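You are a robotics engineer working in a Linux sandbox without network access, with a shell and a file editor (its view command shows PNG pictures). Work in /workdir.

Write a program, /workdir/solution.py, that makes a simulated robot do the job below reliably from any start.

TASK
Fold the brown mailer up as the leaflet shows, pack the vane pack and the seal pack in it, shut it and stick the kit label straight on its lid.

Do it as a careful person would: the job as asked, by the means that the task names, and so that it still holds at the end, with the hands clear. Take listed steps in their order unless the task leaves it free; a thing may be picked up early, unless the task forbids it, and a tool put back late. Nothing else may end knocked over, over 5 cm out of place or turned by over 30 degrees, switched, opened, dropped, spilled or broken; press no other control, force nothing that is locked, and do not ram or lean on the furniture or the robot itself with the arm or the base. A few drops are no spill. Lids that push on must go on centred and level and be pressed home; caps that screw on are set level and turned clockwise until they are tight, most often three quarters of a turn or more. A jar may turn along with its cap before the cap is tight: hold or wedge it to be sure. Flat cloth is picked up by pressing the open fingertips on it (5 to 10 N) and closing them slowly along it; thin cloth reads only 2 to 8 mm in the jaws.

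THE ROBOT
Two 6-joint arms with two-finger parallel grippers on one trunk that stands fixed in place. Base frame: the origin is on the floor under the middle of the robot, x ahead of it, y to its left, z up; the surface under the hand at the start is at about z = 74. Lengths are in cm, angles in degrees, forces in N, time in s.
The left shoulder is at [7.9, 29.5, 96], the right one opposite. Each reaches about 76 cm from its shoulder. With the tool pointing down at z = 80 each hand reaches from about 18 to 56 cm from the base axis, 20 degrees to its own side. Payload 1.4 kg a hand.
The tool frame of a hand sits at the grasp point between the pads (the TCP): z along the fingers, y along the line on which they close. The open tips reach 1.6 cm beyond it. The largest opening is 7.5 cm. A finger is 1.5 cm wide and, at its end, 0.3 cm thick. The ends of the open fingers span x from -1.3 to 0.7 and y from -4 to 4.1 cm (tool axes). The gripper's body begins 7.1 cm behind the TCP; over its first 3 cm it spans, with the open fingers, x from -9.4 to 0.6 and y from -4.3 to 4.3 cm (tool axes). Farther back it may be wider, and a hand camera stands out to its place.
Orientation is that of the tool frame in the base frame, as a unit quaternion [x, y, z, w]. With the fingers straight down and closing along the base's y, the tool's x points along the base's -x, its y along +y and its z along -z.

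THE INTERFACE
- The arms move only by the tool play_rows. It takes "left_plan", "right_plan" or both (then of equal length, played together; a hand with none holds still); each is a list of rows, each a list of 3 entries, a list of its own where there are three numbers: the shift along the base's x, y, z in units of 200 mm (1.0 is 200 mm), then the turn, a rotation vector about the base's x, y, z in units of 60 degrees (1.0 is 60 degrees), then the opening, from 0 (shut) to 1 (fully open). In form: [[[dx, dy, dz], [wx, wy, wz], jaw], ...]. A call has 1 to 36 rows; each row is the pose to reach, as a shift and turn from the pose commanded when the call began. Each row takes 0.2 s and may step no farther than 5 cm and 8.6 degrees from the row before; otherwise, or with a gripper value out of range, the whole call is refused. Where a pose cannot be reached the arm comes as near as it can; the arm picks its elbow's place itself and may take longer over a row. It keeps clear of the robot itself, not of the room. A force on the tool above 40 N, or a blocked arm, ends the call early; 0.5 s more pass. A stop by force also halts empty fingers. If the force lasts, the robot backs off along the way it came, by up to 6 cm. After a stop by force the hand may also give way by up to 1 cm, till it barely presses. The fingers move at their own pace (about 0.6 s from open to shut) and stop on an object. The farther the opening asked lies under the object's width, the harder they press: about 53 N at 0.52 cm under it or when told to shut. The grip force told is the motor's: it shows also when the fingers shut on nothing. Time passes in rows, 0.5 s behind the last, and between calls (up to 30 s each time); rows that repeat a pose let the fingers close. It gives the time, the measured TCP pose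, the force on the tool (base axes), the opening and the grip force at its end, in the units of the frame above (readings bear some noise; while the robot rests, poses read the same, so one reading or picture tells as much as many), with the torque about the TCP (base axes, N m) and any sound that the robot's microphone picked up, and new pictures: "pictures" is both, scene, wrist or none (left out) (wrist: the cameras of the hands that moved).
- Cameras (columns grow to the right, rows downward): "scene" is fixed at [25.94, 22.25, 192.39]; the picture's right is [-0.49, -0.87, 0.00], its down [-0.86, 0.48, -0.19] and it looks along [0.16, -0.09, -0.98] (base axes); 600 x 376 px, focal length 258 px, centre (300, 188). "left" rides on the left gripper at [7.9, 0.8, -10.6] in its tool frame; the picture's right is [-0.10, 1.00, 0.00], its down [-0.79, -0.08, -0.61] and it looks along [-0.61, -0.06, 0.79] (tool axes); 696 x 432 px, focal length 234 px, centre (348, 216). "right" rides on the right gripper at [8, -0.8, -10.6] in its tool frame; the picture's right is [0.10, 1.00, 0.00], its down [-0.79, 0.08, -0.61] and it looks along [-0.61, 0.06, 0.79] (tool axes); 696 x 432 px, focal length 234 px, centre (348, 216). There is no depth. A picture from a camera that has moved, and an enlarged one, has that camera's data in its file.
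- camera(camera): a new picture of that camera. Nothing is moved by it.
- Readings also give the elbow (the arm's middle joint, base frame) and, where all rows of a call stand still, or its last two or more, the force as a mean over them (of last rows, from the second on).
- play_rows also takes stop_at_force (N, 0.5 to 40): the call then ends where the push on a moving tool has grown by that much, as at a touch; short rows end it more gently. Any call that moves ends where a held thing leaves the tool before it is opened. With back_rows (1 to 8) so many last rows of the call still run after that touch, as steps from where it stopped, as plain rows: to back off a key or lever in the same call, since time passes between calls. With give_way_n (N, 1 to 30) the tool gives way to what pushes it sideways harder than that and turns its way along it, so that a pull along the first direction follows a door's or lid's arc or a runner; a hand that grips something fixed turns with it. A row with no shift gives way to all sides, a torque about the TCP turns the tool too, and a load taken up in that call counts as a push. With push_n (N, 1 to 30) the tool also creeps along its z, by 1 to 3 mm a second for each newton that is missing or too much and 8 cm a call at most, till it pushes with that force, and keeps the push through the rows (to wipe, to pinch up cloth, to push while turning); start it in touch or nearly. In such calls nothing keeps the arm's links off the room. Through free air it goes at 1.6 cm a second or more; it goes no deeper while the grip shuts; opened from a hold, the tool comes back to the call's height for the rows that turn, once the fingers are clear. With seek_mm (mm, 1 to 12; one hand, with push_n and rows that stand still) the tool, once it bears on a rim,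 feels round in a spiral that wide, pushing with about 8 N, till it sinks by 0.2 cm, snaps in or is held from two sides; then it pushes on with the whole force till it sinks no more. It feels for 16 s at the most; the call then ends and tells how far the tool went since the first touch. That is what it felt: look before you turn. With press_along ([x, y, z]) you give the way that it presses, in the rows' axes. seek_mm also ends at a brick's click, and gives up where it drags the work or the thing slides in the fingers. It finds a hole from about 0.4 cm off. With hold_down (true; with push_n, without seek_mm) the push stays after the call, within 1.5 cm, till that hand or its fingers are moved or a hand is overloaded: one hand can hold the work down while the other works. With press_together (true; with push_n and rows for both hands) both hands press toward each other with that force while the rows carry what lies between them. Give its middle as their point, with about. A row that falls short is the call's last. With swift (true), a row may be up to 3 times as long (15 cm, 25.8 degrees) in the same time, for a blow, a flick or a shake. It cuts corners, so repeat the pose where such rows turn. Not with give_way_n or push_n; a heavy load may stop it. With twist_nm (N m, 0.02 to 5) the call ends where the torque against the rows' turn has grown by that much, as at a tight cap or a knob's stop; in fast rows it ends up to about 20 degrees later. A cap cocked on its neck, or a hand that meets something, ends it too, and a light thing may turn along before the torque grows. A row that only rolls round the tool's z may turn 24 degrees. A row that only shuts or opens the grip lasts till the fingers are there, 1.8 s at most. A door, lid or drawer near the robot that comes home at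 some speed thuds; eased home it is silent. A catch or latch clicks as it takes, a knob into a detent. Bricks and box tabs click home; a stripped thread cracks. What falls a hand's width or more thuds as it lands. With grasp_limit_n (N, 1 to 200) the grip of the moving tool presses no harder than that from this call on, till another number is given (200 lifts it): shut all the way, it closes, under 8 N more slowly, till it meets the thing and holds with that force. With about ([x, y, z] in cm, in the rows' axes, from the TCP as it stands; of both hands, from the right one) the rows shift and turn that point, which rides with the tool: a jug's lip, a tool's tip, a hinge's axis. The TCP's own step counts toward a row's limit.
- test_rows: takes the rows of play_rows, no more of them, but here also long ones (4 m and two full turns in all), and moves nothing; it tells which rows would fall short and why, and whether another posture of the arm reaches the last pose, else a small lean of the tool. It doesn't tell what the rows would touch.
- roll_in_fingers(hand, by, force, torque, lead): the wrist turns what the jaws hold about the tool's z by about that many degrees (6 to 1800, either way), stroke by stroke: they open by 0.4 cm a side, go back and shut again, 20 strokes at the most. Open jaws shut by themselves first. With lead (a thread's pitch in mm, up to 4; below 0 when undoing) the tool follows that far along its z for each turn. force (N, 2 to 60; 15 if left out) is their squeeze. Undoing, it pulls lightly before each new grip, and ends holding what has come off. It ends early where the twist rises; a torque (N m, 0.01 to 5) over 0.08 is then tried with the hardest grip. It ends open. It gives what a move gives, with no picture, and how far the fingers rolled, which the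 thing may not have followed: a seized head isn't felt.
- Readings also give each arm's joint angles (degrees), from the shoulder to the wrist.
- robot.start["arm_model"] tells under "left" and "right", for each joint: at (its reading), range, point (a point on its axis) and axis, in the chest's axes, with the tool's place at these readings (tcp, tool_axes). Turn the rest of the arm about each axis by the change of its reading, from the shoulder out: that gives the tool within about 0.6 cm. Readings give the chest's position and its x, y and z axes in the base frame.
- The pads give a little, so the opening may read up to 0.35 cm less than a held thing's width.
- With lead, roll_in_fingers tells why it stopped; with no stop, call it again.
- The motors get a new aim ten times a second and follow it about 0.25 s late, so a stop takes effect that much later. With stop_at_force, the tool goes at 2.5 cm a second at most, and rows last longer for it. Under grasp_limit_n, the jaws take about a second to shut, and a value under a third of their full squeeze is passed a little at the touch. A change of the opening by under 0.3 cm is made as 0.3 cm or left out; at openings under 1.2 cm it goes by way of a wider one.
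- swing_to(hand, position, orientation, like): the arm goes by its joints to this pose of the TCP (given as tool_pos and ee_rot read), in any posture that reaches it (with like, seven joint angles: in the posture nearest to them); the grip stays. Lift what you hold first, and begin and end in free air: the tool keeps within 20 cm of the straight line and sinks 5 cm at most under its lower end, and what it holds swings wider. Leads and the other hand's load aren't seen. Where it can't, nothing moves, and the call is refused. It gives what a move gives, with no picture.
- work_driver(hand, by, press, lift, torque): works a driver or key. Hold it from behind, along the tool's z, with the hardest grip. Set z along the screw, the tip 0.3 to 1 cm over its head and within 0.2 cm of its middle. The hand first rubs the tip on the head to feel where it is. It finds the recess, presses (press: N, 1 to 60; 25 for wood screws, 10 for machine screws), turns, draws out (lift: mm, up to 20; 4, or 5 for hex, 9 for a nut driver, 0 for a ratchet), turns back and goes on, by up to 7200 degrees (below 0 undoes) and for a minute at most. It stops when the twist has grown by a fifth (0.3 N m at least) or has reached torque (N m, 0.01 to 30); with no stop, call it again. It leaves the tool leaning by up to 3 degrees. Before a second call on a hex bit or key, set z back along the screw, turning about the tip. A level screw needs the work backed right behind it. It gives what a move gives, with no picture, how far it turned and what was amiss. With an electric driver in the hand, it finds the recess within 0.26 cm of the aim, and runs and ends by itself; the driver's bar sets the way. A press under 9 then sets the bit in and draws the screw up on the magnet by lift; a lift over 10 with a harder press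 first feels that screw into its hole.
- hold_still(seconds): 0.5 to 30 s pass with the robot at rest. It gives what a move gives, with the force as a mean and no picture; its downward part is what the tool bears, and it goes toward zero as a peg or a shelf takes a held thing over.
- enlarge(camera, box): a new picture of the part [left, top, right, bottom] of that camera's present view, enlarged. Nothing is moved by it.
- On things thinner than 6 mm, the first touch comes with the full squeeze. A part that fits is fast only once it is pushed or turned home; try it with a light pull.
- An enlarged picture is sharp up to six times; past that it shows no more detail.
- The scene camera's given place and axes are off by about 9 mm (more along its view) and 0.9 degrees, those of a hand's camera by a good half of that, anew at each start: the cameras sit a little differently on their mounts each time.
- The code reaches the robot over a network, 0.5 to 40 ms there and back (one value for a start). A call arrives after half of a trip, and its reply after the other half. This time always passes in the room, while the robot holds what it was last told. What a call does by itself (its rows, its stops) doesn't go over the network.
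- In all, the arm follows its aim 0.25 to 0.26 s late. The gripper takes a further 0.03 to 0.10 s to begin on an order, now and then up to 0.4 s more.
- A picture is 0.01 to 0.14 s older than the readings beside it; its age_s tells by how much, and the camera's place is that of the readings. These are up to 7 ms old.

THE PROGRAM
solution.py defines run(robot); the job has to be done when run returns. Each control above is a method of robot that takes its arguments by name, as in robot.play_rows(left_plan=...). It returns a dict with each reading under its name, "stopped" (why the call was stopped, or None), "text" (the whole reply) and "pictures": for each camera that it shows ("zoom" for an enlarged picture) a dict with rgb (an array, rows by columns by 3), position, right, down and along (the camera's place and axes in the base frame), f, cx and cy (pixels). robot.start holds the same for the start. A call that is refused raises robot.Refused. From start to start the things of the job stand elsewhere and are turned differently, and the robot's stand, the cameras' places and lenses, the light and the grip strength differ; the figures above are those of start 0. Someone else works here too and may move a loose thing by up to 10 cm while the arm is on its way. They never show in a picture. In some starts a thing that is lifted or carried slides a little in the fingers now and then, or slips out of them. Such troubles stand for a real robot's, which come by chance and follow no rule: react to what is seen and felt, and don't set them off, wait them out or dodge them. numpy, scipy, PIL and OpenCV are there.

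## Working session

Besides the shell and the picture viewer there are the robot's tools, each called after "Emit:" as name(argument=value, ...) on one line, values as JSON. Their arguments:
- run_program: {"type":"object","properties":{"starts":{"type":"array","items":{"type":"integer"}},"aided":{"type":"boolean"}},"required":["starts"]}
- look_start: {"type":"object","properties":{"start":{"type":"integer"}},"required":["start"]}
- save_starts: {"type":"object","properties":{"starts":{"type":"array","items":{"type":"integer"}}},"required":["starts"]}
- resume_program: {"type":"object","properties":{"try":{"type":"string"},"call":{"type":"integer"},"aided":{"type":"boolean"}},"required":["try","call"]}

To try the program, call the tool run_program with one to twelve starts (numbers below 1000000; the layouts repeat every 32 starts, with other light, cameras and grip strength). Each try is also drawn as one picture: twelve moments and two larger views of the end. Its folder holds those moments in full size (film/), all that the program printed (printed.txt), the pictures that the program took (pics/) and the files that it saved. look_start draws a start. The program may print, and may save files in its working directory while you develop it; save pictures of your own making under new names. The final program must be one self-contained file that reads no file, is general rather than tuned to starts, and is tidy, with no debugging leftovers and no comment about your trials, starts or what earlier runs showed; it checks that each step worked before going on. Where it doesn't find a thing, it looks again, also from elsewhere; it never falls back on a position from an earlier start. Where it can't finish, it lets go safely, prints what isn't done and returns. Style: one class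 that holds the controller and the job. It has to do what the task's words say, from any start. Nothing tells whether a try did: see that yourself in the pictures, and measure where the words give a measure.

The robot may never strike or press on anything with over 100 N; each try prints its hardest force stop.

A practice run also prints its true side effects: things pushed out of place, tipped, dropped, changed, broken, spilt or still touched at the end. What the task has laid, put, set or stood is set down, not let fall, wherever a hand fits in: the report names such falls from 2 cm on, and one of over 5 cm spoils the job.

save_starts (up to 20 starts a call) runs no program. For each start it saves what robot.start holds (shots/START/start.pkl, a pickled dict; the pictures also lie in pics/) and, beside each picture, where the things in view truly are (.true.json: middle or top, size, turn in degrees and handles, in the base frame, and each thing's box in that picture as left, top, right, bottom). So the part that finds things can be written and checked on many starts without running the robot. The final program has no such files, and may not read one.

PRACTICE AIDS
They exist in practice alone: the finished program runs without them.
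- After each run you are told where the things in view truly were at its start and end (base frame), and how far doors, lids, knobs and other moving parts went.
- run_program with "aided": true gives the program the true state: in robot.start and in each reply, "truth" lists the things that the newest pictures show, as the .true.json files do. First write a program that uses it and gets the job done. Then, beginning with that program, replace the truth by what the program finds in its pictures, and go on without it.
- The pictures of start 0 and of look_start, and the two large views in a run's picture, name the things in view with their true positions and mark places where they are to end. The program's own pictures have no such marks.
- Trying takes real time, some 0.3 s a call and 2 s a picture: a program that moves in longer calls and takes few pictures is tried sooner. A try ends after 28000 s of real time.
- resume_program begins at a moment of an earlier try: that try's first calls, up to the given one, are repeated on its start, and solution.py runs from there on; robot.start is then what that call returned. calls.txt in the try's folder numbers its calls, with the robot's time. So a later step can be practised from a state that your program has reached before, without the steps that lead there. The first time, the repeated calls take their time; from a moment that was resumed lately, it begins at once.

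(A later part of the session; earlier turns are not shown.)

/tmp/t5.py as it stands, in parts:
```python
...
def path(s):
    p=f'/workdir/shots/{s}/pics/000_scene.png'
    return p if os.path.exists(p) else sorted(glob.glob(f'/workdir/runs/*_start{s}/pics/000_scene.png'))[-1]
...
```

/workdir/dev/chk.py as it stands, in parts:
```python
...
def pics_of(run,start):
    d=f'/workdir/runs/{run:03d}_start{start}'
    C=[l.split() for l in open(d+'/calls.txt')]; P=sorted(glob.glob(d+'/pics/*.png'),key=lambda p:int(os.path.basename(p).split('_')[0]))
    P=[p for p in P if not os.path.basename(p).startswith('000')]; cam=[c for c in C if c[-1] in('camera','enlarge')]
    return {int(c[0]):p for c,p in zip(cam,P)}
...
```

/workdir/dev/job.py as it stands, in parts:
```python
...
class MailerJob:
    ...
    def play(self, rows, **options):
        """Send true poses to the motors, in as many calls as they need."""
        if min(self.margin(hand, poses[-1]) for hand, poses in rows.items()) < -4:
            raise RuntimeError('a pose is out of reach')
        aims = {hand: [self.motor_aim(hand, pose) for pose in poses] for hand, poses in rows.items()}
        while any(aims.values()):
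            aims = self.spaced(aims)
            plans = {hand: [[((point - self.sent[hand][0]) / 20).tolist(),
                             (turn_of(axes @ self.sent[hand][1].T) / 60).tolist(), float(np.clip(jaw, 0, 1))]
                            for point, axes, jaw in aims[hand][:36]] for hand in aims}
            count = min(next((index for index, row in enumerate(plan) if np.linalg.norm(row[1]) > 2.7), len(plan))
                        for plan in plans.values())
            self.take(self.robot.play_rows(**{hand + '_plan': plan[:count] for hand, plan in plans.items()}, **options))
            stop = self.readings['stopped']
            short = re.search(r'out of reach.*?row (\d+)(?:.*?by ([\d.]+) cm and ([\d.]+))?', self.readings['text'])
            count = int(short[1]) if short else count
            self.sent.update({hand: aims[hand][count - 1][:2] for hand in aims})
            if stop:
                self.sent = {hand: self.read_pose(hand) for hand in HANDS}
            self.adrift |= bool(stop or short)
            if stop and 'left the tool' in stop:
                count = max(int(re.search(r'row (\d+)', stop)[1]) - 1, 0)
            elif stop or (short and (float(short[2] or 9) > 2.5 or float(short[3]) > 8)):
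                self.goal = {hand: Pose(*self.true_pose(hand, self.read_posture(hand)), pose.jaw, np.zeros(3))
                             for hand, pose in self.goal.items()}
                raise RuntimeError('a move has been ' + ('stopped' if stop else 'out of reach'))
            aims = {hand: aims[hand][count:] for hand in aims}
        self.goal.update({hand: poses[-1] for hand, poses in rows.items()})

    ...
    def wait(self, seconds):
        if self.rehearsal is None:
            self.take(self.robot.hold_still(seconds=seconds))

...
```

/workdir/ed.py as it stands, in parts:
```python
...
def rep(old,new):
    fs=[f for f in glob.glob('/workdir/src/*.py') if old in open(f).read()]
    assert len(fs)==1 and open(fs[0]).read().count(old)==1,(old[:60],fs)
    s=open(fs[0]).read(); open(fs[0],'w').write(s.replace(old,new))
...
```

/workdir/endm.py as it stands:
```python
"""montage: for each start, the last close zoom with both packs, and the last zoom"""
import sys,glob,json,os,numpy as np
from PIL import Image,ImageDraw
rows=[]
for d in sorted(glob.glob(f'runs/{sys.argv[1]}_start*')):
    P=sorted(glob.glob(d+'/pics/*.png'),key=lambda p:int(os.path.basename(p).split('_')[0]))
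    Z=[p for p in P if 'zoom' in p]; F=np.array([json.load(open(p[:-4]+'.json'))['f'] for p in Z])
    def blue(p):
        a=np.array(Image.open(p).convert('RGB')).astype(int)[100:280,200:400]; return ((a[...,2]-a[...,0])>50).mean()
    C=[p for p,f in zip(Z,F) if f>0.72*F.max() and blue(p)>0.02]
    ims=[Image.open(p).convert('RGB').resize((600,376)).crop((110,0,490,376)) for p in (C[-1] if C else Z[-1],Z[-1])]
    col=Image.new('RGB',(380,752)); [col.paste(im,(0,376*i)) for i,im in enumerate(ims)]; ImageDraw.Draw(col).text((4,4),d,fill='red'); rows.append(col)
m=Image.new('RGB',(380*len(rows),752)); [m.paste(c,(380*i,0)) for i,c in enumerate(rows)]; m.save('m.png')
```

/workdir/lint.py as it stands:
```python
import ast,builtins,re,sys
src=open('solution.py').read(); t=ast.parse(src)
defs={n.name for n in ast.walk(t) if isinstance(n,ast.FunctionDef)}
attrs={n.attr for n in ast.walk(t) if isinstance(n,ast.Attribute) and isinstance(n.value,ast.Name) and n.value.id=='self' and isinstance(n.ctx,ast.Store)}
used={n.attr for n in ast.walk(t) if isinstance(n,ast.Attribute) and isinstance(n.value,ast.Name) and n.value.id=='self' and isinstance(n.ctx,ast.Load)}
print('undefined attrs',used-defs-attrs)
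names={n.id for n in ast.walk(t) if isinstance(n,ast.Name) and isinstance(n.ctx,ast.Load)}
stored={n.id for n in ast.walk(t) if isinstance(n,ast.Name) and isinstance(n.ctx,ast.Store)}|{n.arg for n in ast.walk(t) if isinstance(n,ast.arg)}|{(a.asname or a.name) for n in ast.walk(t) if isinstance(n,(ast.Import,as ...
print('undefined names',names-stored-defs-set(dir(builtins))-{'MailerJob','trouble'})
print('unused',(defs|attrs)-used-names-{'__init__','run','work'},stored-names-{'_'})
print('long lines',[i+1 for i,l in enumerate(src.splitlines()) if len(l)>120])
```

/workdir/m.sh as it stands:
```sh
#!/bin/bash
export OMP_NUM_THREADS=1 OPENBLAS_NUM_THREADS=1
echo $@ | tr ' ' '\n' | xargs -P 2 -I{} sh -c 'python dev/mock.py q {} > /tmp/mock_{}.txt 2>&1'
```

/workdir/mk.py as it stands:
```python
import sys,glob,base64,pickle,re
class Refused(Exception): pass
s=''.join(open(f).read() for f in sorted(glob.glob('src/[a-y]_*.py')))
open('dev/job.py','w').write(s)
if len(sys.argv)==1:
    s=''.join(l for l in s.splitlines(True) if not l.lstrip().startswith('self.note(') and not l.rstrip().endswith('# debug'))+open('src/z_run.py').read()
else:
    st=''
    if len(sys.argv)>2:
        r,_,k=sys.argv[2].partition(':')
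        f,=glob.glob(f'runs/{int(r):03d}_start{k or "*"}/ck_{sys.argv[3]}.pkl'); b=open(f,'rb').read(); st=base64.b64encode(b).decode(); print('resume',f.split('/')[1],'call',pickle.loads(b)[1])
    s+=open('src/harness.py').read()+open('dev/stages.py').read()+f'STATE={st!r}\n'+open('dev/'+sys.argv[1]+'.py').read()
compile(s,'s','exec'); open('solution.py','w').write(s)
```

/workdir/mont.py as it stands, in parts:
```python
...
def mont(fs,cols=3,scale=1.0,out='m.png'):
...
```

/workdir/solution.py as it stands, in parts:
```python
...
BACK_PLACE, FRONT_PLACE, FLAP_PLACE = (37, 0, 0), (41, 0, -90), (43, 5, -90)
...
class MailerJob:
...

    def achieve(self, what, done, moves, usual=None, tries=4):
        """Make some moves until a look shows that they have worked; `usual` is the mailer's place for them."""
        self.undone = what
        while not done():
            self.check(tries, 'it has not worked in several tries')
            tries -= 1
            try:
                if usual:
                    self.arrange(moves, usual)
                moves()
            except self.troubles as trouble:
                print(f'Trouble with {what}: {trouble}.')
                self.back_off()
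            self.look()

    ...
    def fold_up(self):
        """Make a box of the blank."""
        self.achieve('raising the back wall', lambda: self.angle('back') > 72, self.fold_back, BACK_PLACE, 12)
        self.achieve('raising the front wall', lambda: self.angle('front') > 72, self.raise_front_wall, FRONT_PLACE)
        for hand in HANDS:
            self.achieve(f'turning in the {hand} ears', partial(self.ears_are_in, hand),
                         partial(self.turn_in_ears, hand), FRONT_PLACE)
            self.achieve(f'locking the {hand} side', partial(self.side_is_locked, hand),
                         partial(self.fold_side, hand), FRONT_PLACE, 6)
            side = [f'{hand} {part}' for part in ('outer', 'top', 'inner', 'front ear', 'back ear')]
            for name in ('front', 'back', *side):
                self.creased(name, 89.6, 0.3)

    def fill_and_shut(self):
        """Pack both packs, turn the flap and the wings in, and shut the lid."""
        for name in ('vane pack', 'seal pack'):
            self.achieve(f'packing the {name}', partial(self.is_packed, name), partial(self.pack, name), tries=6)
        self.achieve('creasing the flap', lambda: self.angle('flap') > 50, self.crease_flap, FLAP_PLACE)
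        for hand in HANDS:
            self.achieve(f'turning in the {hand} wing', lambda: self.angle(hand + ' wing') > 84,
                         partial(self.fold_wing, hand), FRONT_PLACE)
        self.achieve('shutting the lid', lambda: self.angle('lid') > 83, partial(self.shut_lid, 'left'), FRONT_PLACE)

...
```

View /workdir/m.png

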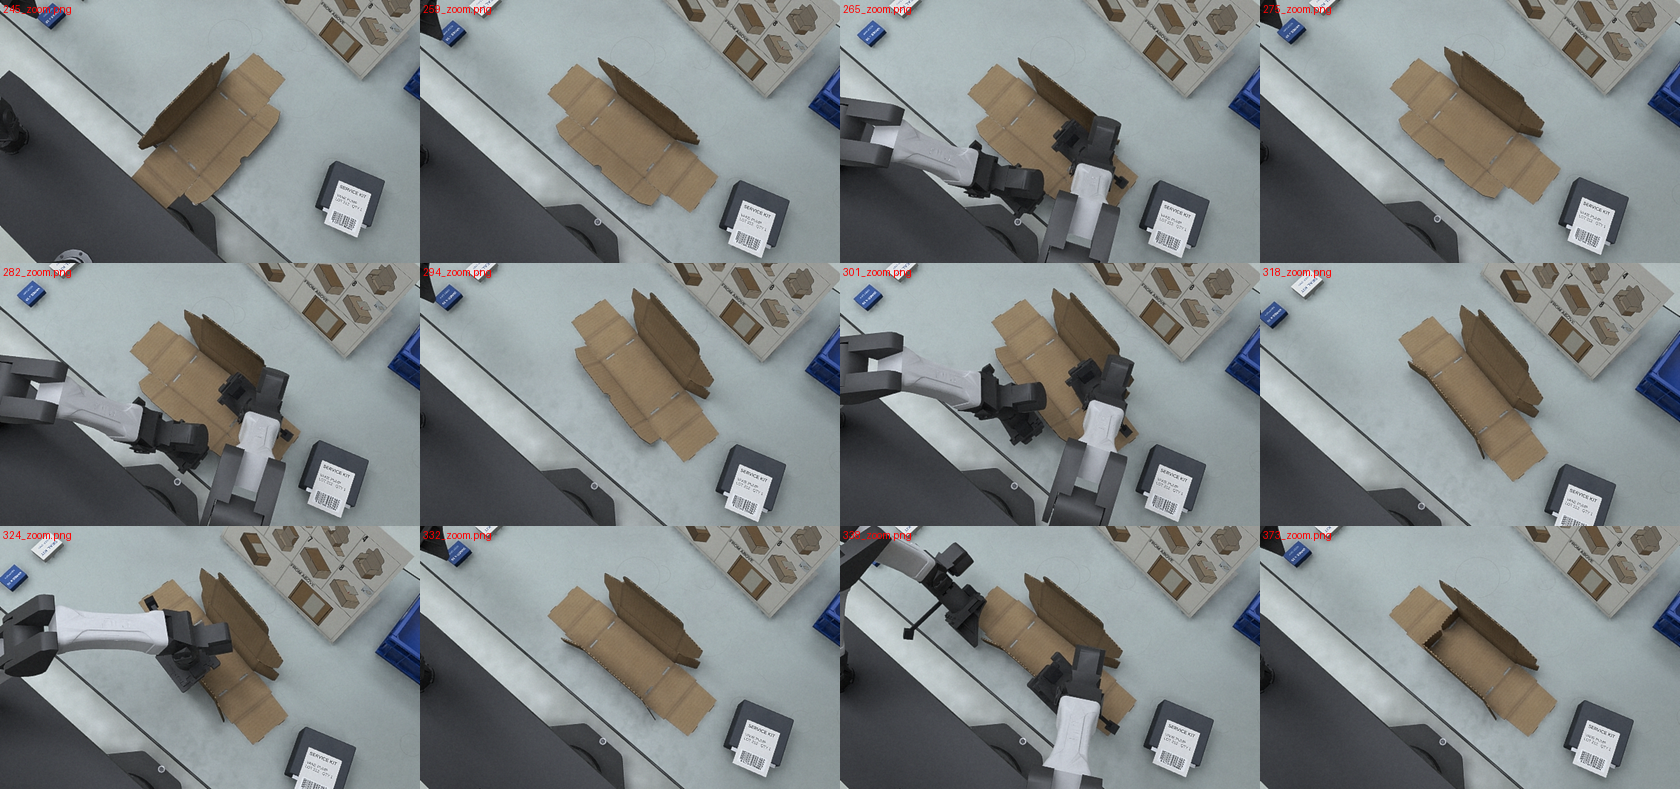

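View /workdir/m2.png

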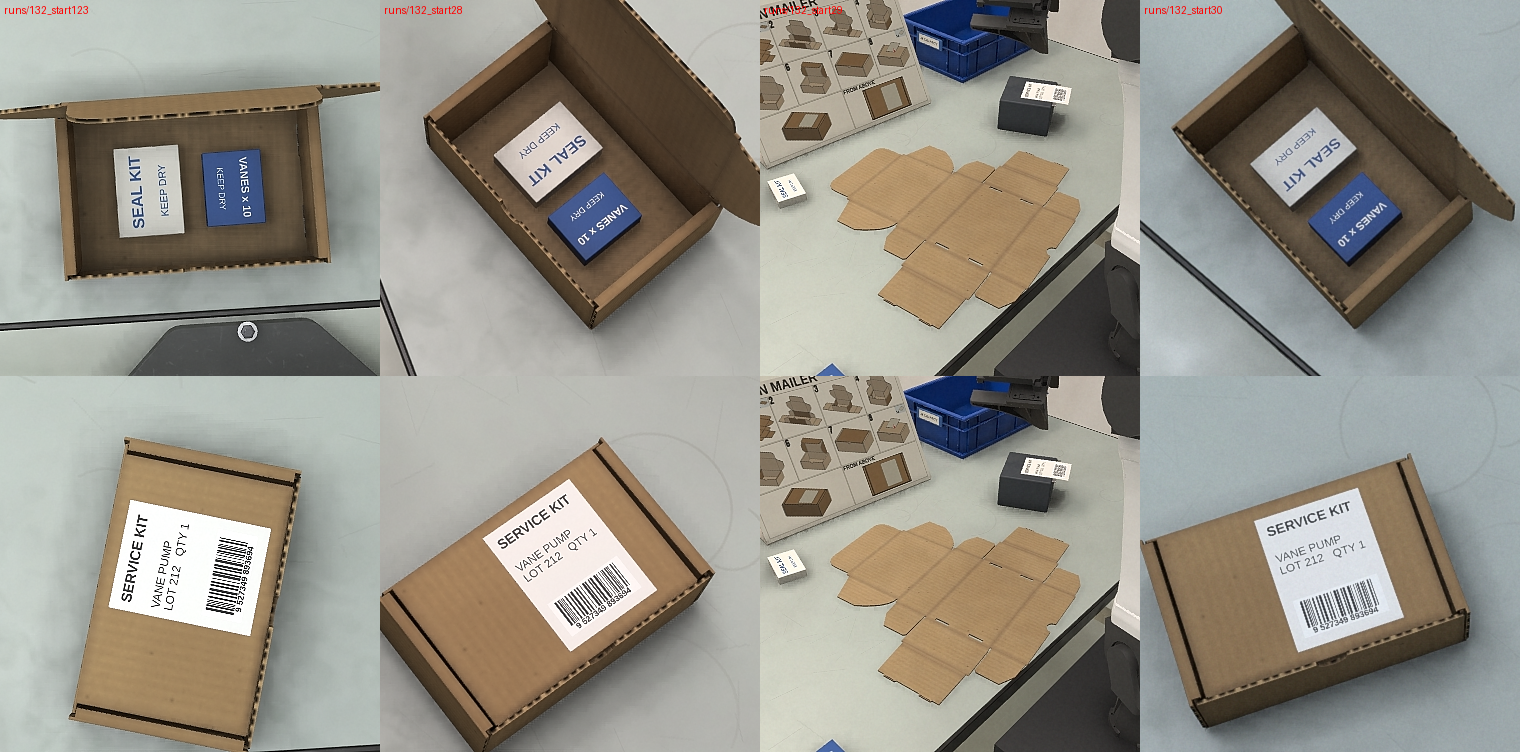

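```bash
cd /workdir; cat > /tmp/e.py <<'E'
from ed import *
rep("usual=None, tries=4):","usual=None, tries=6):")
rep("partial(self.fold_side, hand), FRONT_PLACE, 6)","partial(self.fold_side, hand), FRONT_PLACE)")
rep("partial(self.pack, name), tries=6)","partial(self.pack, name))")
E
PYTHONPATH=. python /tmp/e.py; python mk.py; python lint.py; cp solution.py /tmp/solution_138.py; rm -rf /tmp/src_138; cp -r src /tmp/src_138; grep -n "tries" solution.py; timeout 100 ./m.sh 27 9 2>&1 | tail -5; python mk.py; cmp solution.py /tmp/solution_138.py
```

```text
undefined attrs set()
undefined names set()
unused set() set()
long lines []
1850:        for tries_left in range(3, -1, -1):
1856:            if not tries_left or shift is None or (np.abs(shift) < (0.6, 0.6, 2.5)).all():
1933:    def achieve(self, what, done, moves, usual=None, tries=6):
1937:            self.check(tries, 'it has not worked in several tries')
1938:            tries -= 1
```

Emit:
run_program(starts=[31,221,222,200])

```text
start 31: the program ran to its end; ended at 1877 s after 997 calls; force stops 0; side effects: none; picture: runs/138_start31/film.png
truly, at the start (base frame, cm): brown mailer middle [25.6, 5.5, 74.1], turned -96.0 degrees; vane pack middle [27.8, 32.6, 74.9], turned 124.0 degrees; brown mailer inside top [26.0, 5.4, 74.3], turned -96.0 degrees; seal pack middle [47.9, 28.5, 74.8], turned 59.0 degrees; kit label middle [36.0, -35.8, 81.5], turned -63.0 degrees; brown mailer right outer wall middle [24.2, -7.6, 74.1], turned to 0.0 degrees (shut 90.0, open 0.0); brown mailer right back ear middle [33.5, -7.7, 74.1], turned to 0.0 degrees (shut 90.0, open 0.0); brown mailer right wall top middle [23.8, -11.1, 74.1], turned to 0.0 degrees (shut 90.0, open 0.0); brown mailer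 right inner wall middle [23.5, -14.6, 74.1], turned to 0.0 degrees (shut 90.0, open 0.0); brown mailer back wall middle [34.9, 4.5, 74.1], turned to -0.0 degrees (shut 90.0, open 0.0); brown mailer right front ear middle [15.1, -5.7, 74.1], turned to -0.0 degrees (shut 90.0, open 0.0); brown mailer left inner wall middle [27.7, 25.6, 74.1], turned to 0.0 degrees (shut 90.0, open 0.0); brown mailer left wall top middle [27.3, 22.1, 74.1], turned to 0.0 degrees (shut 90.0, open 0.0); brown mailer left outer wall middle [26.9, 18.5, 74.1], turned to 0.0 degrees (shut 90.0, open 0.0); brown mailer front wall middle [16.3, 6.4, 74.1], turned to 0.0 degrees (shut 90.0, open 0.0); brown mailer left back ear middle [36.1, 16.7, 74.1], turned to 0.0 degrees (shut 90.0, open 0.0)
truly, at the end (base frame, cm): kit label middle [42.1, 7.0, 80.6], turned -46.0 degrees; label feeder middle [39.0, -34.3, 77.7], turned -63.0 degrees; brown mailer left wall top middle [34.0, 15.3, 80.6], turned to 94.7 degrees (shut 90.0, open 0.0); brown mailer left outer wall middle [33.7, 15.5, 77.4], turned to 89.6 degrees (shut 90.0, open 0.0); brown mailer left inner wall middle [34.2, 15.0, 77.4], turned to 84.6 degrees (shut 90.0, open 0.0); brown mailer left lid wing middle [34.8, 14.5, 78.0], turned to 98.6 degrees (shut 90.0, open 0.0); brown mailer back wall middle [45.0, 12.6, 77.4], turned to 91.1 degrees (shut 90.0, open 0.0); brown mailer lid middle [40.6, 8.4, 80.4], turned to 91.1 degrees (shut 90.0, open 0.0); brown mailer tuck flap middle [36.3, 4.3, 77.3], turned to 88.6 degrees (shut 90.0, open 0.0); brown mailer front wall middle [36.1, 4.1, 77.4], turned to 89.2 degrees (shut 90.0, open 0.0)
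truly, parts that move: brown mailer right outer wall turns from 90 (shut) to 0 (open) degrees: 0 at the start, -0.1 to 90.4 on the way, 89.6 at the end; brown mailer right back ear turns from 90 (shut) to 0 (open) degrees: 0 at the start, -40.8 to 161.1 on the way, 89.6 at the end; brown mailer right wall top turns from 90 (shut) to 0 (open) degrees: 0 at the start, -0.1 to 123.9 on the way, 94.7 at the end; brown mailer right inner wall turns from 90 (shut) to 0 (open) degrees: 0 at the start, -1.5 to 105.4 on the way, 84.6 at the end; brown mailer back wall turns from 90 (shut) to 0 (open) degrees: -0 at the start, -0.3 to 150 on the way, 91.1 at the end; brown mailer right front ear turns from 90 (shut) to 0 (open) degrees: -0 at the start, -28.8 to 170.7 on the way, 89.6 at the end; brown mailer left inner wall turns from 90 (shut) to 0 (open) degrees: 0 at the start, -0.5 to 98.5 on the way, 84.6 at the end; brown mailer left wall top turns from 90 (shut) to 0 (open) degrees: 0 at the start, -0.7 to 115.8 on the way, 94.7 at the end
Trouble with raising the back wall: the mailer does not follow the fingers.

start 221: the program ran to its end; ended at 1406 s after 701 calls; force stops 0; side effects: none; picture: runs/138_start221/film.png
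truly, at the start (base frame, cm): brown mailer middle [39.6, 15.3, 74.1], turned -80.0 degrees; vane pack middle [46.1, 47.6, 74.9], turned 57.0 degrees; brown mailer inside top [40.0, 15.3, 74.3], turned -80.0 degrees; seal pack middle [64.7, 40.6, 74.8], turned -14.0 degrees; kit label middle [52.3, -19.8, 81.5], turned -63.0 degrees; brown mailer right front ear middle [32.6, 1.6, 74.1], turned to -0.0 degrees (shut 90.0, open 0.0); brown mailer left front ear middle [28.4, 25.8, 74.1], turned to -0.0 degrees (shut 90.0, open 0.0); brown mailer front wall middle [30.4, 13.7, 74.1], turned to 0.0 degrees (shut 90.0, open 0.0); brown mailer left wall top middle [36.8, 31.7, 74.1], turned to 0.0 degrees (shut 90.0, open 0.0); brown mailer left inner wall middle [36.2, 35.2, 74.1], turned to 0.0 degrees (shut 90.0, open 0.0); brown mailer left outer wall middle [37.4, 28.2, 74.1], turned to 0.0 degrees (shut 90.0, open 0.0); brown mailer right outer wall middle [41.8, 2.4, 74.1], turned to 0.0 degrees (shut 90.0, open 0.0); brown mailer right wall top middle [42.5, -1.2, 74.1], turned to 0.0 degrees (shut 90.0, open 0.0); brown mailer right inner wall middle [43.0, -4.7, 74.1], turned to 0.0 degrees (shut 90.0, open 0.0); brown mailer left back ear middle [46.7, 28.9, 74.1], turned to 0.0 degrees (shut 90.0, open 0.0); brown mailer right back ear middle [50.8, 4.8, 74.1], turned to 0.0 degrees (shut 90.0, open 0.0)
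truly, at the end (base frame, cm): brown mailer middle [43.0, 9.5, 74.1], turned -29.0 degrees; kit label middle [44.3, 8.7, 80.6], turned -30.0 degrees; brown mailer left wall top middle [34.7, 14.2, 80.6], turned to 93.9 degrees (shut 90.0, open 0.0); brown mailer left outer wall middle [34.4, 14.3, 77.4], turned to 89.6 degrees (shut 90.0, open 0.0); brown mailer left inner wall middle [35.0, 14.0, 77.4], turned to 85.4 degrees (shut 90.0, open 0.0); brown mailer left lid wing middle [35.7, 13.6, 78.0], turned to 98.7 degrees (shut 90.0, open 0.0); brown mailer left front ear middle [33.0, 11.2, 77.3], turned to 89.5 degrees (shut 90.0, open 0.0); brown mailer back wall middle [45.9, 14.8, 77.4], turned to 91.2 degrees (shut 90.0, open 0.0); brown mailer lid middle [43.0, 9.5, 80.4], turned to 91.0 degrees (shut 90.0, open 0.0); label feeder middle [55.2, -18.3, 77.7], turned -63.0 degrees; brown mailer tuck flap middle [40.1, 4.4, 77.3], turned to 88.6 degrees (shut 90.0, open 0.0); brown mailer front wall middle [39.9, 4.1, 77.4], turned to 89.2 degrees (shut 90.0, open 0.0)
truly, parts that move: brown mailer right front ear turns from 90 (shut) to 0 (open) degrees: -0 at the start, -27.9 to 172 on the way, 89.5 at the end; brown mailer left front ear turns from 90 (shut) to 0 (open) degrees: -0 at the start, -27.9 to 172 on the way, 89.5 at the end; brown mailer front wall turns from 90 (shut) to 0 (open) degrees: 0 at the start, 0 to 147 on the way, 89.2 at the end; brown mailer left wall top turns from 90 (shut) to 0 (open) degrees: 0 at the start, 0 to 120.5 on the way, 93.9 at the end; brown mailer left inner wall turns from 90 (shut) to 0 (open) degrees: 0 at the start, -1 to 109.2 on the way, 85.4 at the end; brown mailer left outer wall turns from 90 (shut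) to 0 (open) degrees: 0 at the start, -0.5 to 90.4 on the way, 89.6 at the end; brown mailer right outer wall turns from 90 (shut) to 0 (open) degrees: 0 at the start, 0 to 90.4 on the way, 89.6 at the end; brown mailer right wall top turns from 90 (shut) to 0 (open) degrees: 0 at the start, 0 to 115.9 on the way, 93.9 at the end

start 222: the program ran to its end; ended at 1386 s after 712 calls; force stops 0; side effects: none; picture: runs/138_start222/film.png
truly, at the start (base frame, cm): brown mailer middle [41.8, -0.8, 74.1], turned -98.0 degrees; vane pack middle [37.5, 32.4, 74.9], turned -126.0 degrees; brown mailer inside top [42.1, -0.9, 74.3], turned -98.0 degrees; seal pack middle [55.6, 21.2, 74.8], turned 126.0 degrees; kit label middle [42.0, -36.4, 81.5], turned -73.0 degrees; brown mailer left front ear middle [34.2, 12.5, 74.1], turned to -0.0 degrees (shut 90.0, open 0.0); brown mailer right front ear middle [30.9, -11.7, 74.1], turned to -0.0 degrees (shut 90.0, open 0.0); brown mailer left wall top middle [44.0, 15.7, 74.1], turned to 0.0 degrees (shut 90.0, open 0.0); brown mailer left outer wall middle [43.5, 12.1, 74.1], turned to 0.0 degrees (shut 90.0, open 0.0); brown mailer left inner wall middle [44.4, 19.2, 74.1], turned to 0.0 degrees (shut 90.0, open 0.0); brown mailer front wall middle [32.5, 0.4, 74.1], turned to 0.0 degrees (shut 90.0, open 0.0); brown mailer right outer wall middle [40.0, -13.8, 74.1], turned to 0.0 degrees (shut 90.0, open 0.0); brown mailer right wall top middle [39.5, -17.4, 74.1], turned to 0.0 degrees (shut 90.0, open 0.0); brown mailer right inner wall middle [39.1, -20.9, 74.1], turned to 0.0 degrees (shut 90.0, open 0.0); brown mailer left back ear middle [52.6, 10.1, 74.1], turned to 0.0 degrees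 (shut 90.0, open 0.0); brown mailer right back ear middle [49.3, -14.2, 74.1], turned to 0.0 degrees (shut 90.0, open 0.0)
truly, at the end (base frame, cm): brown mailer middle [42.7, 8.7, 74.1], turned -38.0 degrees; kit label middle [43.8, 7.7, 80.6], turned -37.0 degrees; label feeder middle [45.2, -35.5, 77.7], turned -73.0 degrees; brown mailer left wall top middle [35.2, 14.5, 80.6], turned to 94.5 degrees (shut 90.0, open 0.0); brown mailer left outer wall middle [34.9, 14.7, 77.4], turned to 89.6 degrees (shut 90.0, open 0.0); brown mailer left inner wall middle [35.5, 14.3, 77.4], turned to 84.8 degrees (shut 90.0, open 0.0); brown mailer left lid wing middle [36.1, 13.8, 78.0], turned to 98.7 degrees (shut 90.0, open 0.0); brown mailer back wall middle [46.4, 13.5, 77.4], turned to 91.2 degrees (shut 90.0, open 0.0); brown mailer lid middle [42.7, 8.7, 80.4], turned to 91.1 degrees (shut 90.0, open 0.0); brown mailer tuck flap middle [39.1, 4.0, 77.3], turned to 88.6 degrees (shut 90.0, open 0.0); brown mailer front wall middle [38.9, 3.8, 77.4], turned to 89.2 degrees (shut 90.0, open 0.0)
truly, parts that move: brown mailer left front ear turns from 90 (shut) to 0 (open) degrees: -0 at the start, -62.6 to 172 on the way, 89.6 at the end; brown mailer right front ear turns from 90 (shut) to 0 (open) degrees: -0 at the start, -62.6 to 172 on the way, 89.6 at the end; brown mailer left wall top turns from 90 (shut) to 0 (open) degrees: 0 at the start, 0 to 121.4 on the way, 94.5 at the end; brown mailer left outer wall turns from 90 (shut) to 0 (open) degrees: 0 at the start, -0.1 to 90.6 on the way, 89.6 at the end; brown mailer left inner wall turns from 90 (shut) to 0 (open) degrees: 0 at the start, -1.4 to 109.8 on the way, 84.8 at the end; brown mailer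 front wall turns from 90 (shut) to 0 (open) degrees: 0 at the start, 0 to 156.2 on the way, 89.2 at the end; brown mailer right outer wall turns from 90 (shut) to 0 (open) degrees: 0 at the start, 0 to 90.4 on the way, 89.6 at the end; brown mailer right wall top turns from 90 (shut) to 0 (open) degrees: 0 at the start, -0.1 to 117 on the way, 94 at the end
Trouble with putting the vane pack aside: the vane pack has slipped out of the jaws.

start 200: the program ran to its end; ended at 1484 s after 730 calls; force stops 0; side effects: none; picture: runs/138_start200/film.png
truly, at the start (base frame, cm): brown mailer middle [43.8, 7.1, 74.1], turned -4.0 degrees; vane pack middle [26.2, 28.6, 74.9], turned -146.0 degrees; brown mailer inside top [43.9, 7.5, 74.3], turned -4.0 degrees; seal pack middle [40.2, 48.1, 74.8], turned -45.0 degrees; kit label middle [37.5, -16.1, 81.5], turned -111.0 degrees; brown mailer left front ear middle [30.9, -1.2, 74.1], turned to -0.0 degrees (shut 90.0, open 0.0); brown mailer left lid wing middle [34.1, 26.6, 74.1], turned to 0.0 degrees (shut 90.0, open 0.0); brown mailer lid middle [45.2, 25.7, 74.1], turned to -0.0 degrees (shut 90.0, open 0.0); brown mailer tuck flap middle [45.9, 34.5, 74.1], turned to -0.0 degrees (shut 90.0, open 0.0); brown mailer left wall top middle [27.2, 8.3, 74.1], turned to 0.0 degrees (shut 90.0, open 0.0); brown mailer left outer wall middle [30.8, 8.1, 74.1], turned to 0.0 degrees (shut 90.0, open 0.0); brown mailer left back ear middle [32.3, 17.2, 74.1], turned to 0.0 degrees (shut 90.0, open 0.0); brown mailer left inner wall middle [23.7, 8.6, 74.1], turned to 0.0 degrees (shut 90.0, open 0.0); brown mailer back wall middle [44.5, 16.5, 74.1], turned to -0.0 degrees (shut 90.0, open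 0.0); label feeder middle [40.6, -17.3, 77.7], turned -111.0 degrees; brown mailer front wall middle [43.2, -2.3, 74.1], turned to 0.0 degrees (shut 90.0, open 0.0)
truly, at the end (base frame, cm): brown mailer middle [42.5, 9.9, 74.1], turned 1.0 degrees; kit label middle [44.5, 10.1, 80.6], turned 1.0 degrees; label feeder middle [40.6, -17.3, 77.7], turned -111.0 degrees; brown mailer back wall middle [42.5, 15.9, 77.4], turned to 91.1 degrees (shut 90.0, open 0.0); brown mailer left wall top middle [33.0, 9.7, 80.6], turned to 94.5 degrees (shut 90.0, open 0.0); brown mailer left lid wing middle [34.2, 9.8, 78.0], turned to 98.6 degrees (shut 90.0, open 0.0); brown mailer left outer wall middle [32.7, 9.7, 77.4], turned to 89.6 degrees (shut 90.0, open 0.0); brown mailer left inner wall middle [33.4, 9.8, 77.4], turned to 84.9 degrees (shut 90.0, open 0.0); brown mailer lid middle [42.5, 9.9, 80.4], turned to 91.1 degrees (shut 90.0, open 0.0); brown mailer right wall top middle [52.1, 10.0, 80.6], turned to 94.5 degrees (shut 90.0, open 0.0); brown mailer right lid wing middle [50.9, 10.0, 78.0], turned to 98.6 degrees (shut 90.0, open 0.0); brown mailer right inner wall middle [51.7, 10.0, 77.4], turned to 84.9 degrees (shut 90.0, open 0.0)
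truly, parts that move: brown mailer left front ear turns from 90 (shut) to 0 (open) degrees: -0 at the start, -27.9 to 172 on the way, 89.6 at the end; brown mailer left lid wing turns from 90 (shut) to 0 (open) degrees: 0 at the start, 0 to 172 on the way, 98.6 at the end; brown mailer lid turns from 90 (shut) to 0 (open) degrees: -0 at the start, -45.3 to 91.5 on the way, 91.1 at the end; brown mailer tuck flap turns from 90 (shut) to 0 (open) degrees: -0 at the start, -0 to 116.3 on the way, 88.5 at the end; brown mailer left wall top turns from 90 (shut) to 0 (open) degrees: 0 at the start, 0 to 118.6 on the way, 94.5 at the end; brown mailer left outer wall turns from 90 (shut) to 0 (open) degrees: 0 at the start, 0 to 90.4 on the way, 89.6 at the end; brown mailer left back ear turns from 90 (shut) to 0 (open) degrees: 0 at the start, -34.1 to 154.2 on the way, 89.6 at the end; brown mailer left inner wall turns from 90 (shut) to 0 (open) degrees: 0 at the start, -1.3 to 109 on the way, 84.9 at the end
Trouble with raising the front wall: a move has been stopped.
```

```bash
cd /workdir; R=$(ls runs | tail -1 | cut -c1-3); echo $R; for d in runs/${R}_*; do echo $d; cat $d/printed.txt; done; python endm.py $R
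```

```text
138
runs/138_start200
Trouble with raising the front wall: a move has been stopped.
runs/138_start221
runs/138_start222
Trouble with putting the vane pack aside: the vane pack has slipped out of the jaws.
runs/138_start31
Trouble with raising the back wall: the mailer does not follow the fingers.
```

View /workdir/m.png

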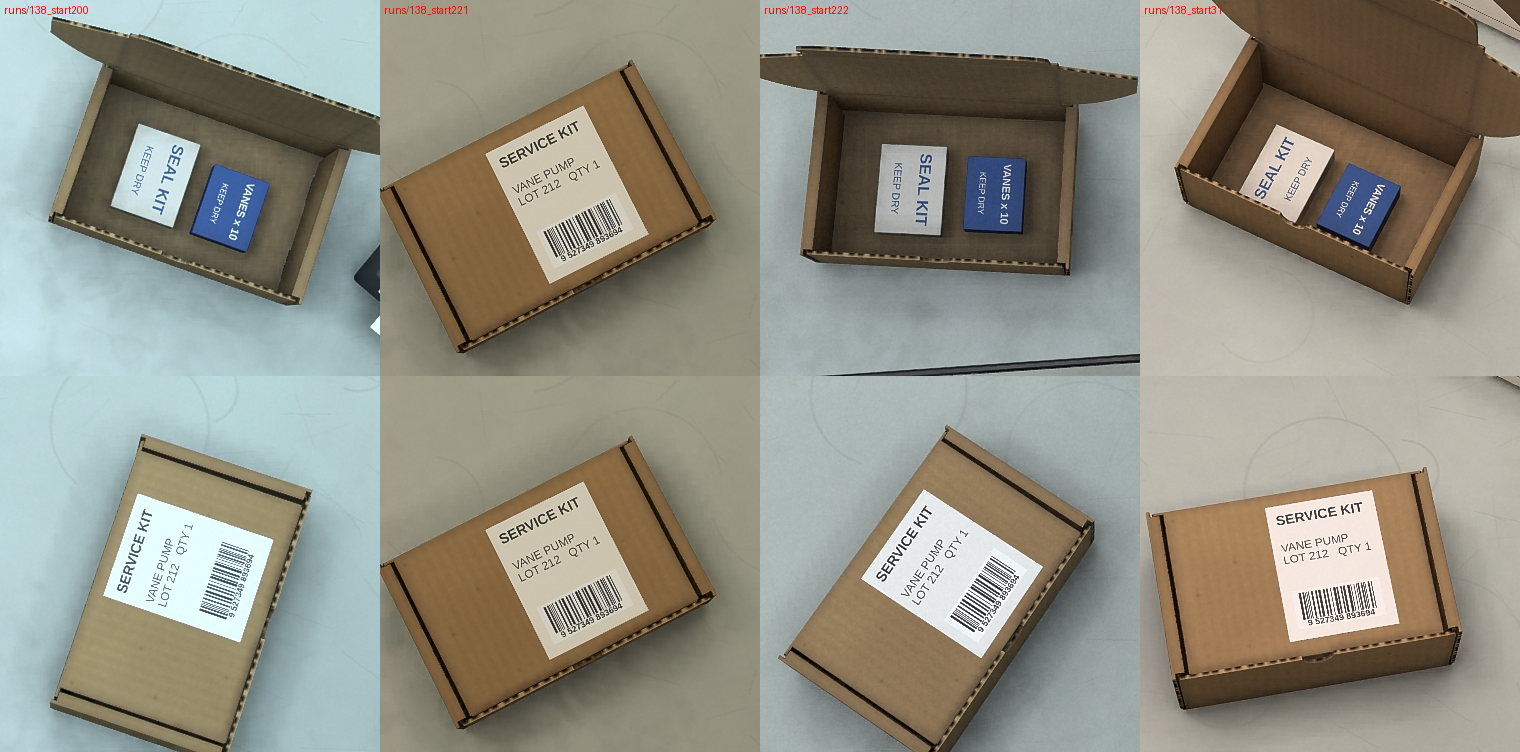

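```bash
cd /workdir; python - <<'E'
import sys; sys.path.insert(0,'dev'); sys.path.insert(0,'.')
from chk import *
from mont import mont
C=[l.split() for l in open('runs/138_start221/calls.txt')]
P=pics_of(138,221); L=[(k,p) for k,p in P.items() if 'left' in p and 930<float(C[k-1][1])<1100]
print([(k,p[-12:]) for k,p in L])
mont([p for k,p in L][:12],4,0.55,'m2.png')
C=[l.split() for l in open('runs/138_start200/calls.txt')]
P=pics_of(138,200); L=[(k,p) for k,p in P.items() if 'zoom' in p and 330<float(C[k-1][1])<640]
print([(k,C[k-1][1],p[-12:]) for k,p in L])
mont([p for k,p in L][:16],4,0.65,'m.png')
E
sed -n 200,300p runs/138_start200/calls.txt | sed 's/play_rows/p/;s/hold_still/h/' | tr '\n' ';'; sed -n 1,154p src/g_fold.py
```

```text
[(469, '523_left.png'), (479, '533_left.png'), (495, '549_left.png'), (518, '573_left.png'), (541, '597_left.png'), (555, '611_left.png')]
[(183, '338.0', '216_zoom.png'), (190, '353.8', '224_zoom.png'), (196, '364.9', '231_zoom.png'), (209, '390.6', '245_zoom.png'), (215, '401.2', '251_zoom.png'), (230, '450.8', '268_zoom.png'), (236, '464.0', '275_zoom.png'), (243, '479.0', '282_zoom.png'), (249, '489.8', '289_zoom.png'), (282, '559.6', '324_zoom.png'), (288, '570.1', '330_zoom.png')]
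200 374.1 s p;201 377.1 s h;202 378.6 s p;203 379.7 s p;204 381.0 s p;205 382.1 s p;206 383.4 s p;207 384.1 s p;208 390.6 s p;209 390.6 s enlarge;210 391.7 s h;211 391.7 s camera;212 392.7 s h;213 392.7 s camera;214 401.2 s p;215 401.2 s enlarge;216 403.2 s p;217 408.3 s p;218 409.3 s h;219 410.1 s p;220 413.1 s h;221 413.8 s p;222 419.3 s h;223 420.1 s p;224 428.1 s h;225 428.8 s p;226 439.4 s h;227 442.5 s p;228 444.6 s p;229 450.8 s p;230 450.8 s enlarge;231 451.8 s h;232 451.8 s camera;233 452.9 s h;234 452.9 s camera;235 464.0 s p;236 464.0 s enlarge;237 465.0 s p;238 466.9 s p;239 470.6 s p;240 472.1 s p;241 473.6 s p;242 479.0 s p;243 479.0 s enlarge;244 480.0 s h;245 480.0 s camera;246 481.1 s h;247 481.1 s camera;248 489.8 s p;249 489.8 s enlarge;250 490.9 s h;251 491.8 s p;252 492.9 s p;253 494.6 s p;254 495.7 s p;255 501.1 s p;256 502.1 s h;257 503.0 s p;258 504.5 s h;259 505.3 s p;260 507.8 s h;261 508.5 s p;262 513.0 s h;263 514.7 s p;264 516.4 s p;265 523.3 s p;266 524.3 s h;267 525.0 s p;268 526.6 s h;269 527.5 s p;270 530.0 s h;271 530.7 s p;272 535.2 s h;273 537.5 s p;274 538.9 s p;275 543.6 s p;276 547.0 s p;277 548.3 s p;278 549.4 s p;279 551.6 s p;280 552.9 s p;281 559.6 s p;282 559.6 s enlarge;283 560.6 s h;284 560.6 s camera;285 561.7 s h;286 561.7 s camera;287 570.1 s p;288 570.1 s enlarge;289 571.1 s h;290 572.1 s p;291 573.2 s p;292 574.9 s p;293 576.1 s p;294 580.1 s p;295 584.5 s p;296 585.5 s p;297 586.5 s h;298 587.4 s p;299 591.3 s p;300 594.8 s p;
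    # ------------------------------------------------------------------ folding

    @staticmethod
    def spring(angle, length):
        """The moment (N cm) with which a crease of some length resists being folded to an angle."""
        return 0.046 * length * min(angle, 0.48 * angle + 5)

    def plane(self, outward, along, camera, aside=0.0):
        """A maker of poses in the upright plane that leads from the box at a heading, `along` to its left.

        The flat of the fingers faces the box, the camera is to the plane's left (1) or right (-1), and
        the hand leans toward the camera by `aside`. The maker takes the place (out, up) of the point of
        the fingers that touches, how far the hand tilts outward, the force (out, up), and how far that
        point lies from the fingers' end.
        """
        origin, axes = self.box_frame()
        out = axes @ (*polar(outward), 0)
        left = np.cross(UP, out)
        upright = turn(*-camera * aside * out) @ axes @ tool_axes(outward - 90 * camera)

        def at(place, tilt, force=(0, 0), up=0.0, jaw=0.0, face=1):
            tilted = turn(*tilt * left)
            touch = origin + along * left + place[0] * out + place[1] * UP
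            tip = touch + tilted @ (face * (0.3 + 0.21 * up) * out - up * UP)
            return self.pose(tip, tilted @ upright, jaw, force[0] * out + force[1] * UP)
        return at

    @staticmethod
    def astride(at, outer, inner, force):
        """The pose in a plane that has the two fingertips at two places."""
        across = np.subtract(outer, inner)
        return at(np.add(outer, inner) / 2, -heading(across), force, jaw=np.linalg.norm(across) / JAW_SPAN, face=0)

    def hold(self, hand, pose):
        """Press the mailer to the table."""
        self.move(step=0.7, **{hand: [self.shifted(pose, 0), pose]})

    def hinge(self, name):
        """A point of a panel's crease and the axis about which it folds, in the base frame."""
        panel = PANELS[name]
        point, axes = self.on_panel(panel.parent, (*panel.crease, CARD / 2))
        return point, axes @ (panel.outward[1], -panel.outward[0], 0)

    def bear(self, hand, name, bent, angle, seconds):
        """Hold a panel at an angle until its crease has taken a set; `bent` gives the hand's pose for an angle."""
        if self.rehearsal is not None:
            return
        point, axis = self.hinge(name)
        aim = angle
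        for pause in (0.5, 0.1 * seconds, 0.2 * seconds, 0.3 * seconds)[:2 + int(seconds) // 10]:
            self.wait(max(pause, 0.5))
            got, wanted = (np.cross(axis, tip - point) for tip in (self.fingertip(hand), self.tip_of(bent(angle))))
            aim = np.clip(aim + heading((got @ wanted, np.cross(got, wanted) @ axis)), angle - 30, angle + 25)
            self.push(hand, [bent(aim)], 0.5)
        self.wait(max(0.4 * seconds, 0.5))

    @staticmethod
    def chain_end(crease, widths, angles):
        """Where (out, up) a row of panels ends when each is bent by an angle against the one before."""
        return (crease, 0) + sum(polar(angle, width) for angle, width in zip(np.cumsum(angles), widths))

    def overrun(self, hand):
        """How far a fingertip has run ahead over the table, as it does when nothing bears its force."""
        if self.rehearsal is not None:
            return 0
        return (self.fingertip(hand) - self.tip_of(self.goal[hand]))[:2] @ polar(heading(self.goal[hand].force))

    def pry(self, hand, name, along, held):
        """Raise the free edge of the front wall or the flap by friction, so far that it stays off the table.

        The other hand holds the card down `held` cm behind that edge.
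        """
        way, other = PANELS[name].outward[1], OTHER[hand]
        crease, edge = way * PANELS[name].crease[1], max(way * y for _, y in PANELS[name].outline)
        length = 2 * max(x for x, _ in PANELS[name].outline)
        at = self.plane(90 * way, along, way, 8)
        hold = self.box_pose((along, way * (edge - held), CARD), 0, (0, -43 * way), force=-18 * UP)

        def bent(angle, press, off=0.0):
            force = polar(angle + 90, self.spring(angle, length) / (edge - crease)) if angle else (0, -2.5)
            return at((crease + off, 0.2) + polar(angle, edge - crease), -5 - 0.15 * angle, force - polar(angle, press))

        ready = at((edge + 1, 2), -5)
        self.approach(**{hand: ready, other: self.shifted(hold, 2 * UP)})
        self.hold(other, hold)
        for _ in range(3):
            if self.catch_edge(hand, at, edge, 12):
                self.push(hand, [bent(angle, np.interp(angle, (20, 50), (12, 8))) for angle in range(0, 46, 5)], 0.7)
                self.wait(2)
            self.note('pried', hand)
            risen = self.overrun(hand) < 1.9
            if risen:
                self.push(hand, [bent(32, 7), bent(20, 3), bent(16, 0, 1.5), at((edge + 1.5, 3), -5)])
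                break
            self.push(hand, [self.shifted(self.goal[hand], 3 * UP), at((edge + 1.5, 4), -5), ready], 1.5)
        self.withdraw(other, 3)
        self.creased(name, 22 * risen)
        self.check(risen, f'the fingertip has slipped off the {name}')

    def fold_pose(self, at, crease, radius, length, angle, tilt):
        """The fingertip on the outer face of a panel that is bent to an angle."""
        return at((crease, CARD / 2) + polar(angle, radius) + polar(angle - 90, CARD / 2), tilt,
                  (polar(angle + 90) - polar(angle, 0.2)) * self.spring(angle, length) / radius)

    def raise_lid(self):
        """Pinch the flap and draw the lid up, taut, so that it is the back wall that bends."""
        at = self.plane(90, 0, 1, 10)
        on_bottom = self.box_pose((0, 3, CARD), 0, (0, -40), force=-18 * UP)

        def drawn(angle, pull=10, jaw=0.0, beyond=0.0):
            end = self.chain_end(6.15, (6.5, 14.7 + beyond), (angle, 0.2 * angle))
            force = polar(1.15 * angle, pull) + polar(1.15 * angle + 90, self.spring(angle, 19) / 21 * (pull > 0))
            return at(end, min(90 - 1.2 * angle, 60), force, jaw=jaw, face=0)

        self.approach(left=at((33, 2.5), 60, jaw=0.45, face=0), right=self.shifted(on_bottom, 2 * UP))
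        self.hold('right', on_bottom)
        self.move(step=1.5, left=[at(place, 60, jaw=0.45, face=0) for place in ((31, 2.4), (27.4, 2.3))])
        self.creased('flap', 0)
        self.pinch('left', 'flap')
        self.move(step=1.5, left=[drawn(angle) for angle in range(10, 71, 10)])
        self.wait(6)
        self.note('70', 'left', 'right')
        self.move(step=1.5, left=[drawn(60, 6), drawn(50, 3), drawn(40, 0)])
        self.move(dwell=2, left=drawn(40, 0, 0.6))
        self.move(left=drawn(40, 0, 0.6, 6), right=self.shifted(on_bottom, 2 * UP))
        self.creased('back', 36)
        self.creased('flap', 12)
        self.note('let go', 'left')

    def raise_back_wall(self):
        """Reach in under the lid and over-fold the back wall."""
        at = self.plane(90, 0, 1, 10)
        on_bottom = self.box_pose((0, -3.5, CARD), 0, (0, -46), force=-18 * UP)
        self.approach(left=at((30, 5), 66), right=self.shifted(on_bottom, 2 * UP))
        self.hold('right', on_bottom)

        def bent(angle, share=1.0):
            return self.fold_pose(at, 6.15, 4.8, 19 * share, angle, np.clip(140 - angle, 25, 68))

        self.move(step=2, left=[at((28, 3), 68), at((16, 2), 68)])
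        self.move(step=1, left=[at((11, 2), 68), bent(45, 0.5)])
        self.note('under', 'left')
        self.move(step=0.8, left=[bent(angle) for angle in range(55, 86, 10)])
        self.move(step=0.8, left=[bent(angle) for angle in range(95, 150, 9)])
        self.bear('left', 'back', bent, 148, 25)
        self.move(step=1.2, left=[bent(angle, (angle - 85) / 80) for angle in range(135, 84, -10)]
                  + [at((12, 6), 50), at((18, 12), 30)])
        self.note('done', 'left')
        self.withdraw('right', 10)
        for name, angle in (('back', 88), ('lid', 0), ('left back ear', -18), ('right back ear', -18)):
            self.creased(name, angle, 5)
        self.creased('flap', 12)
```

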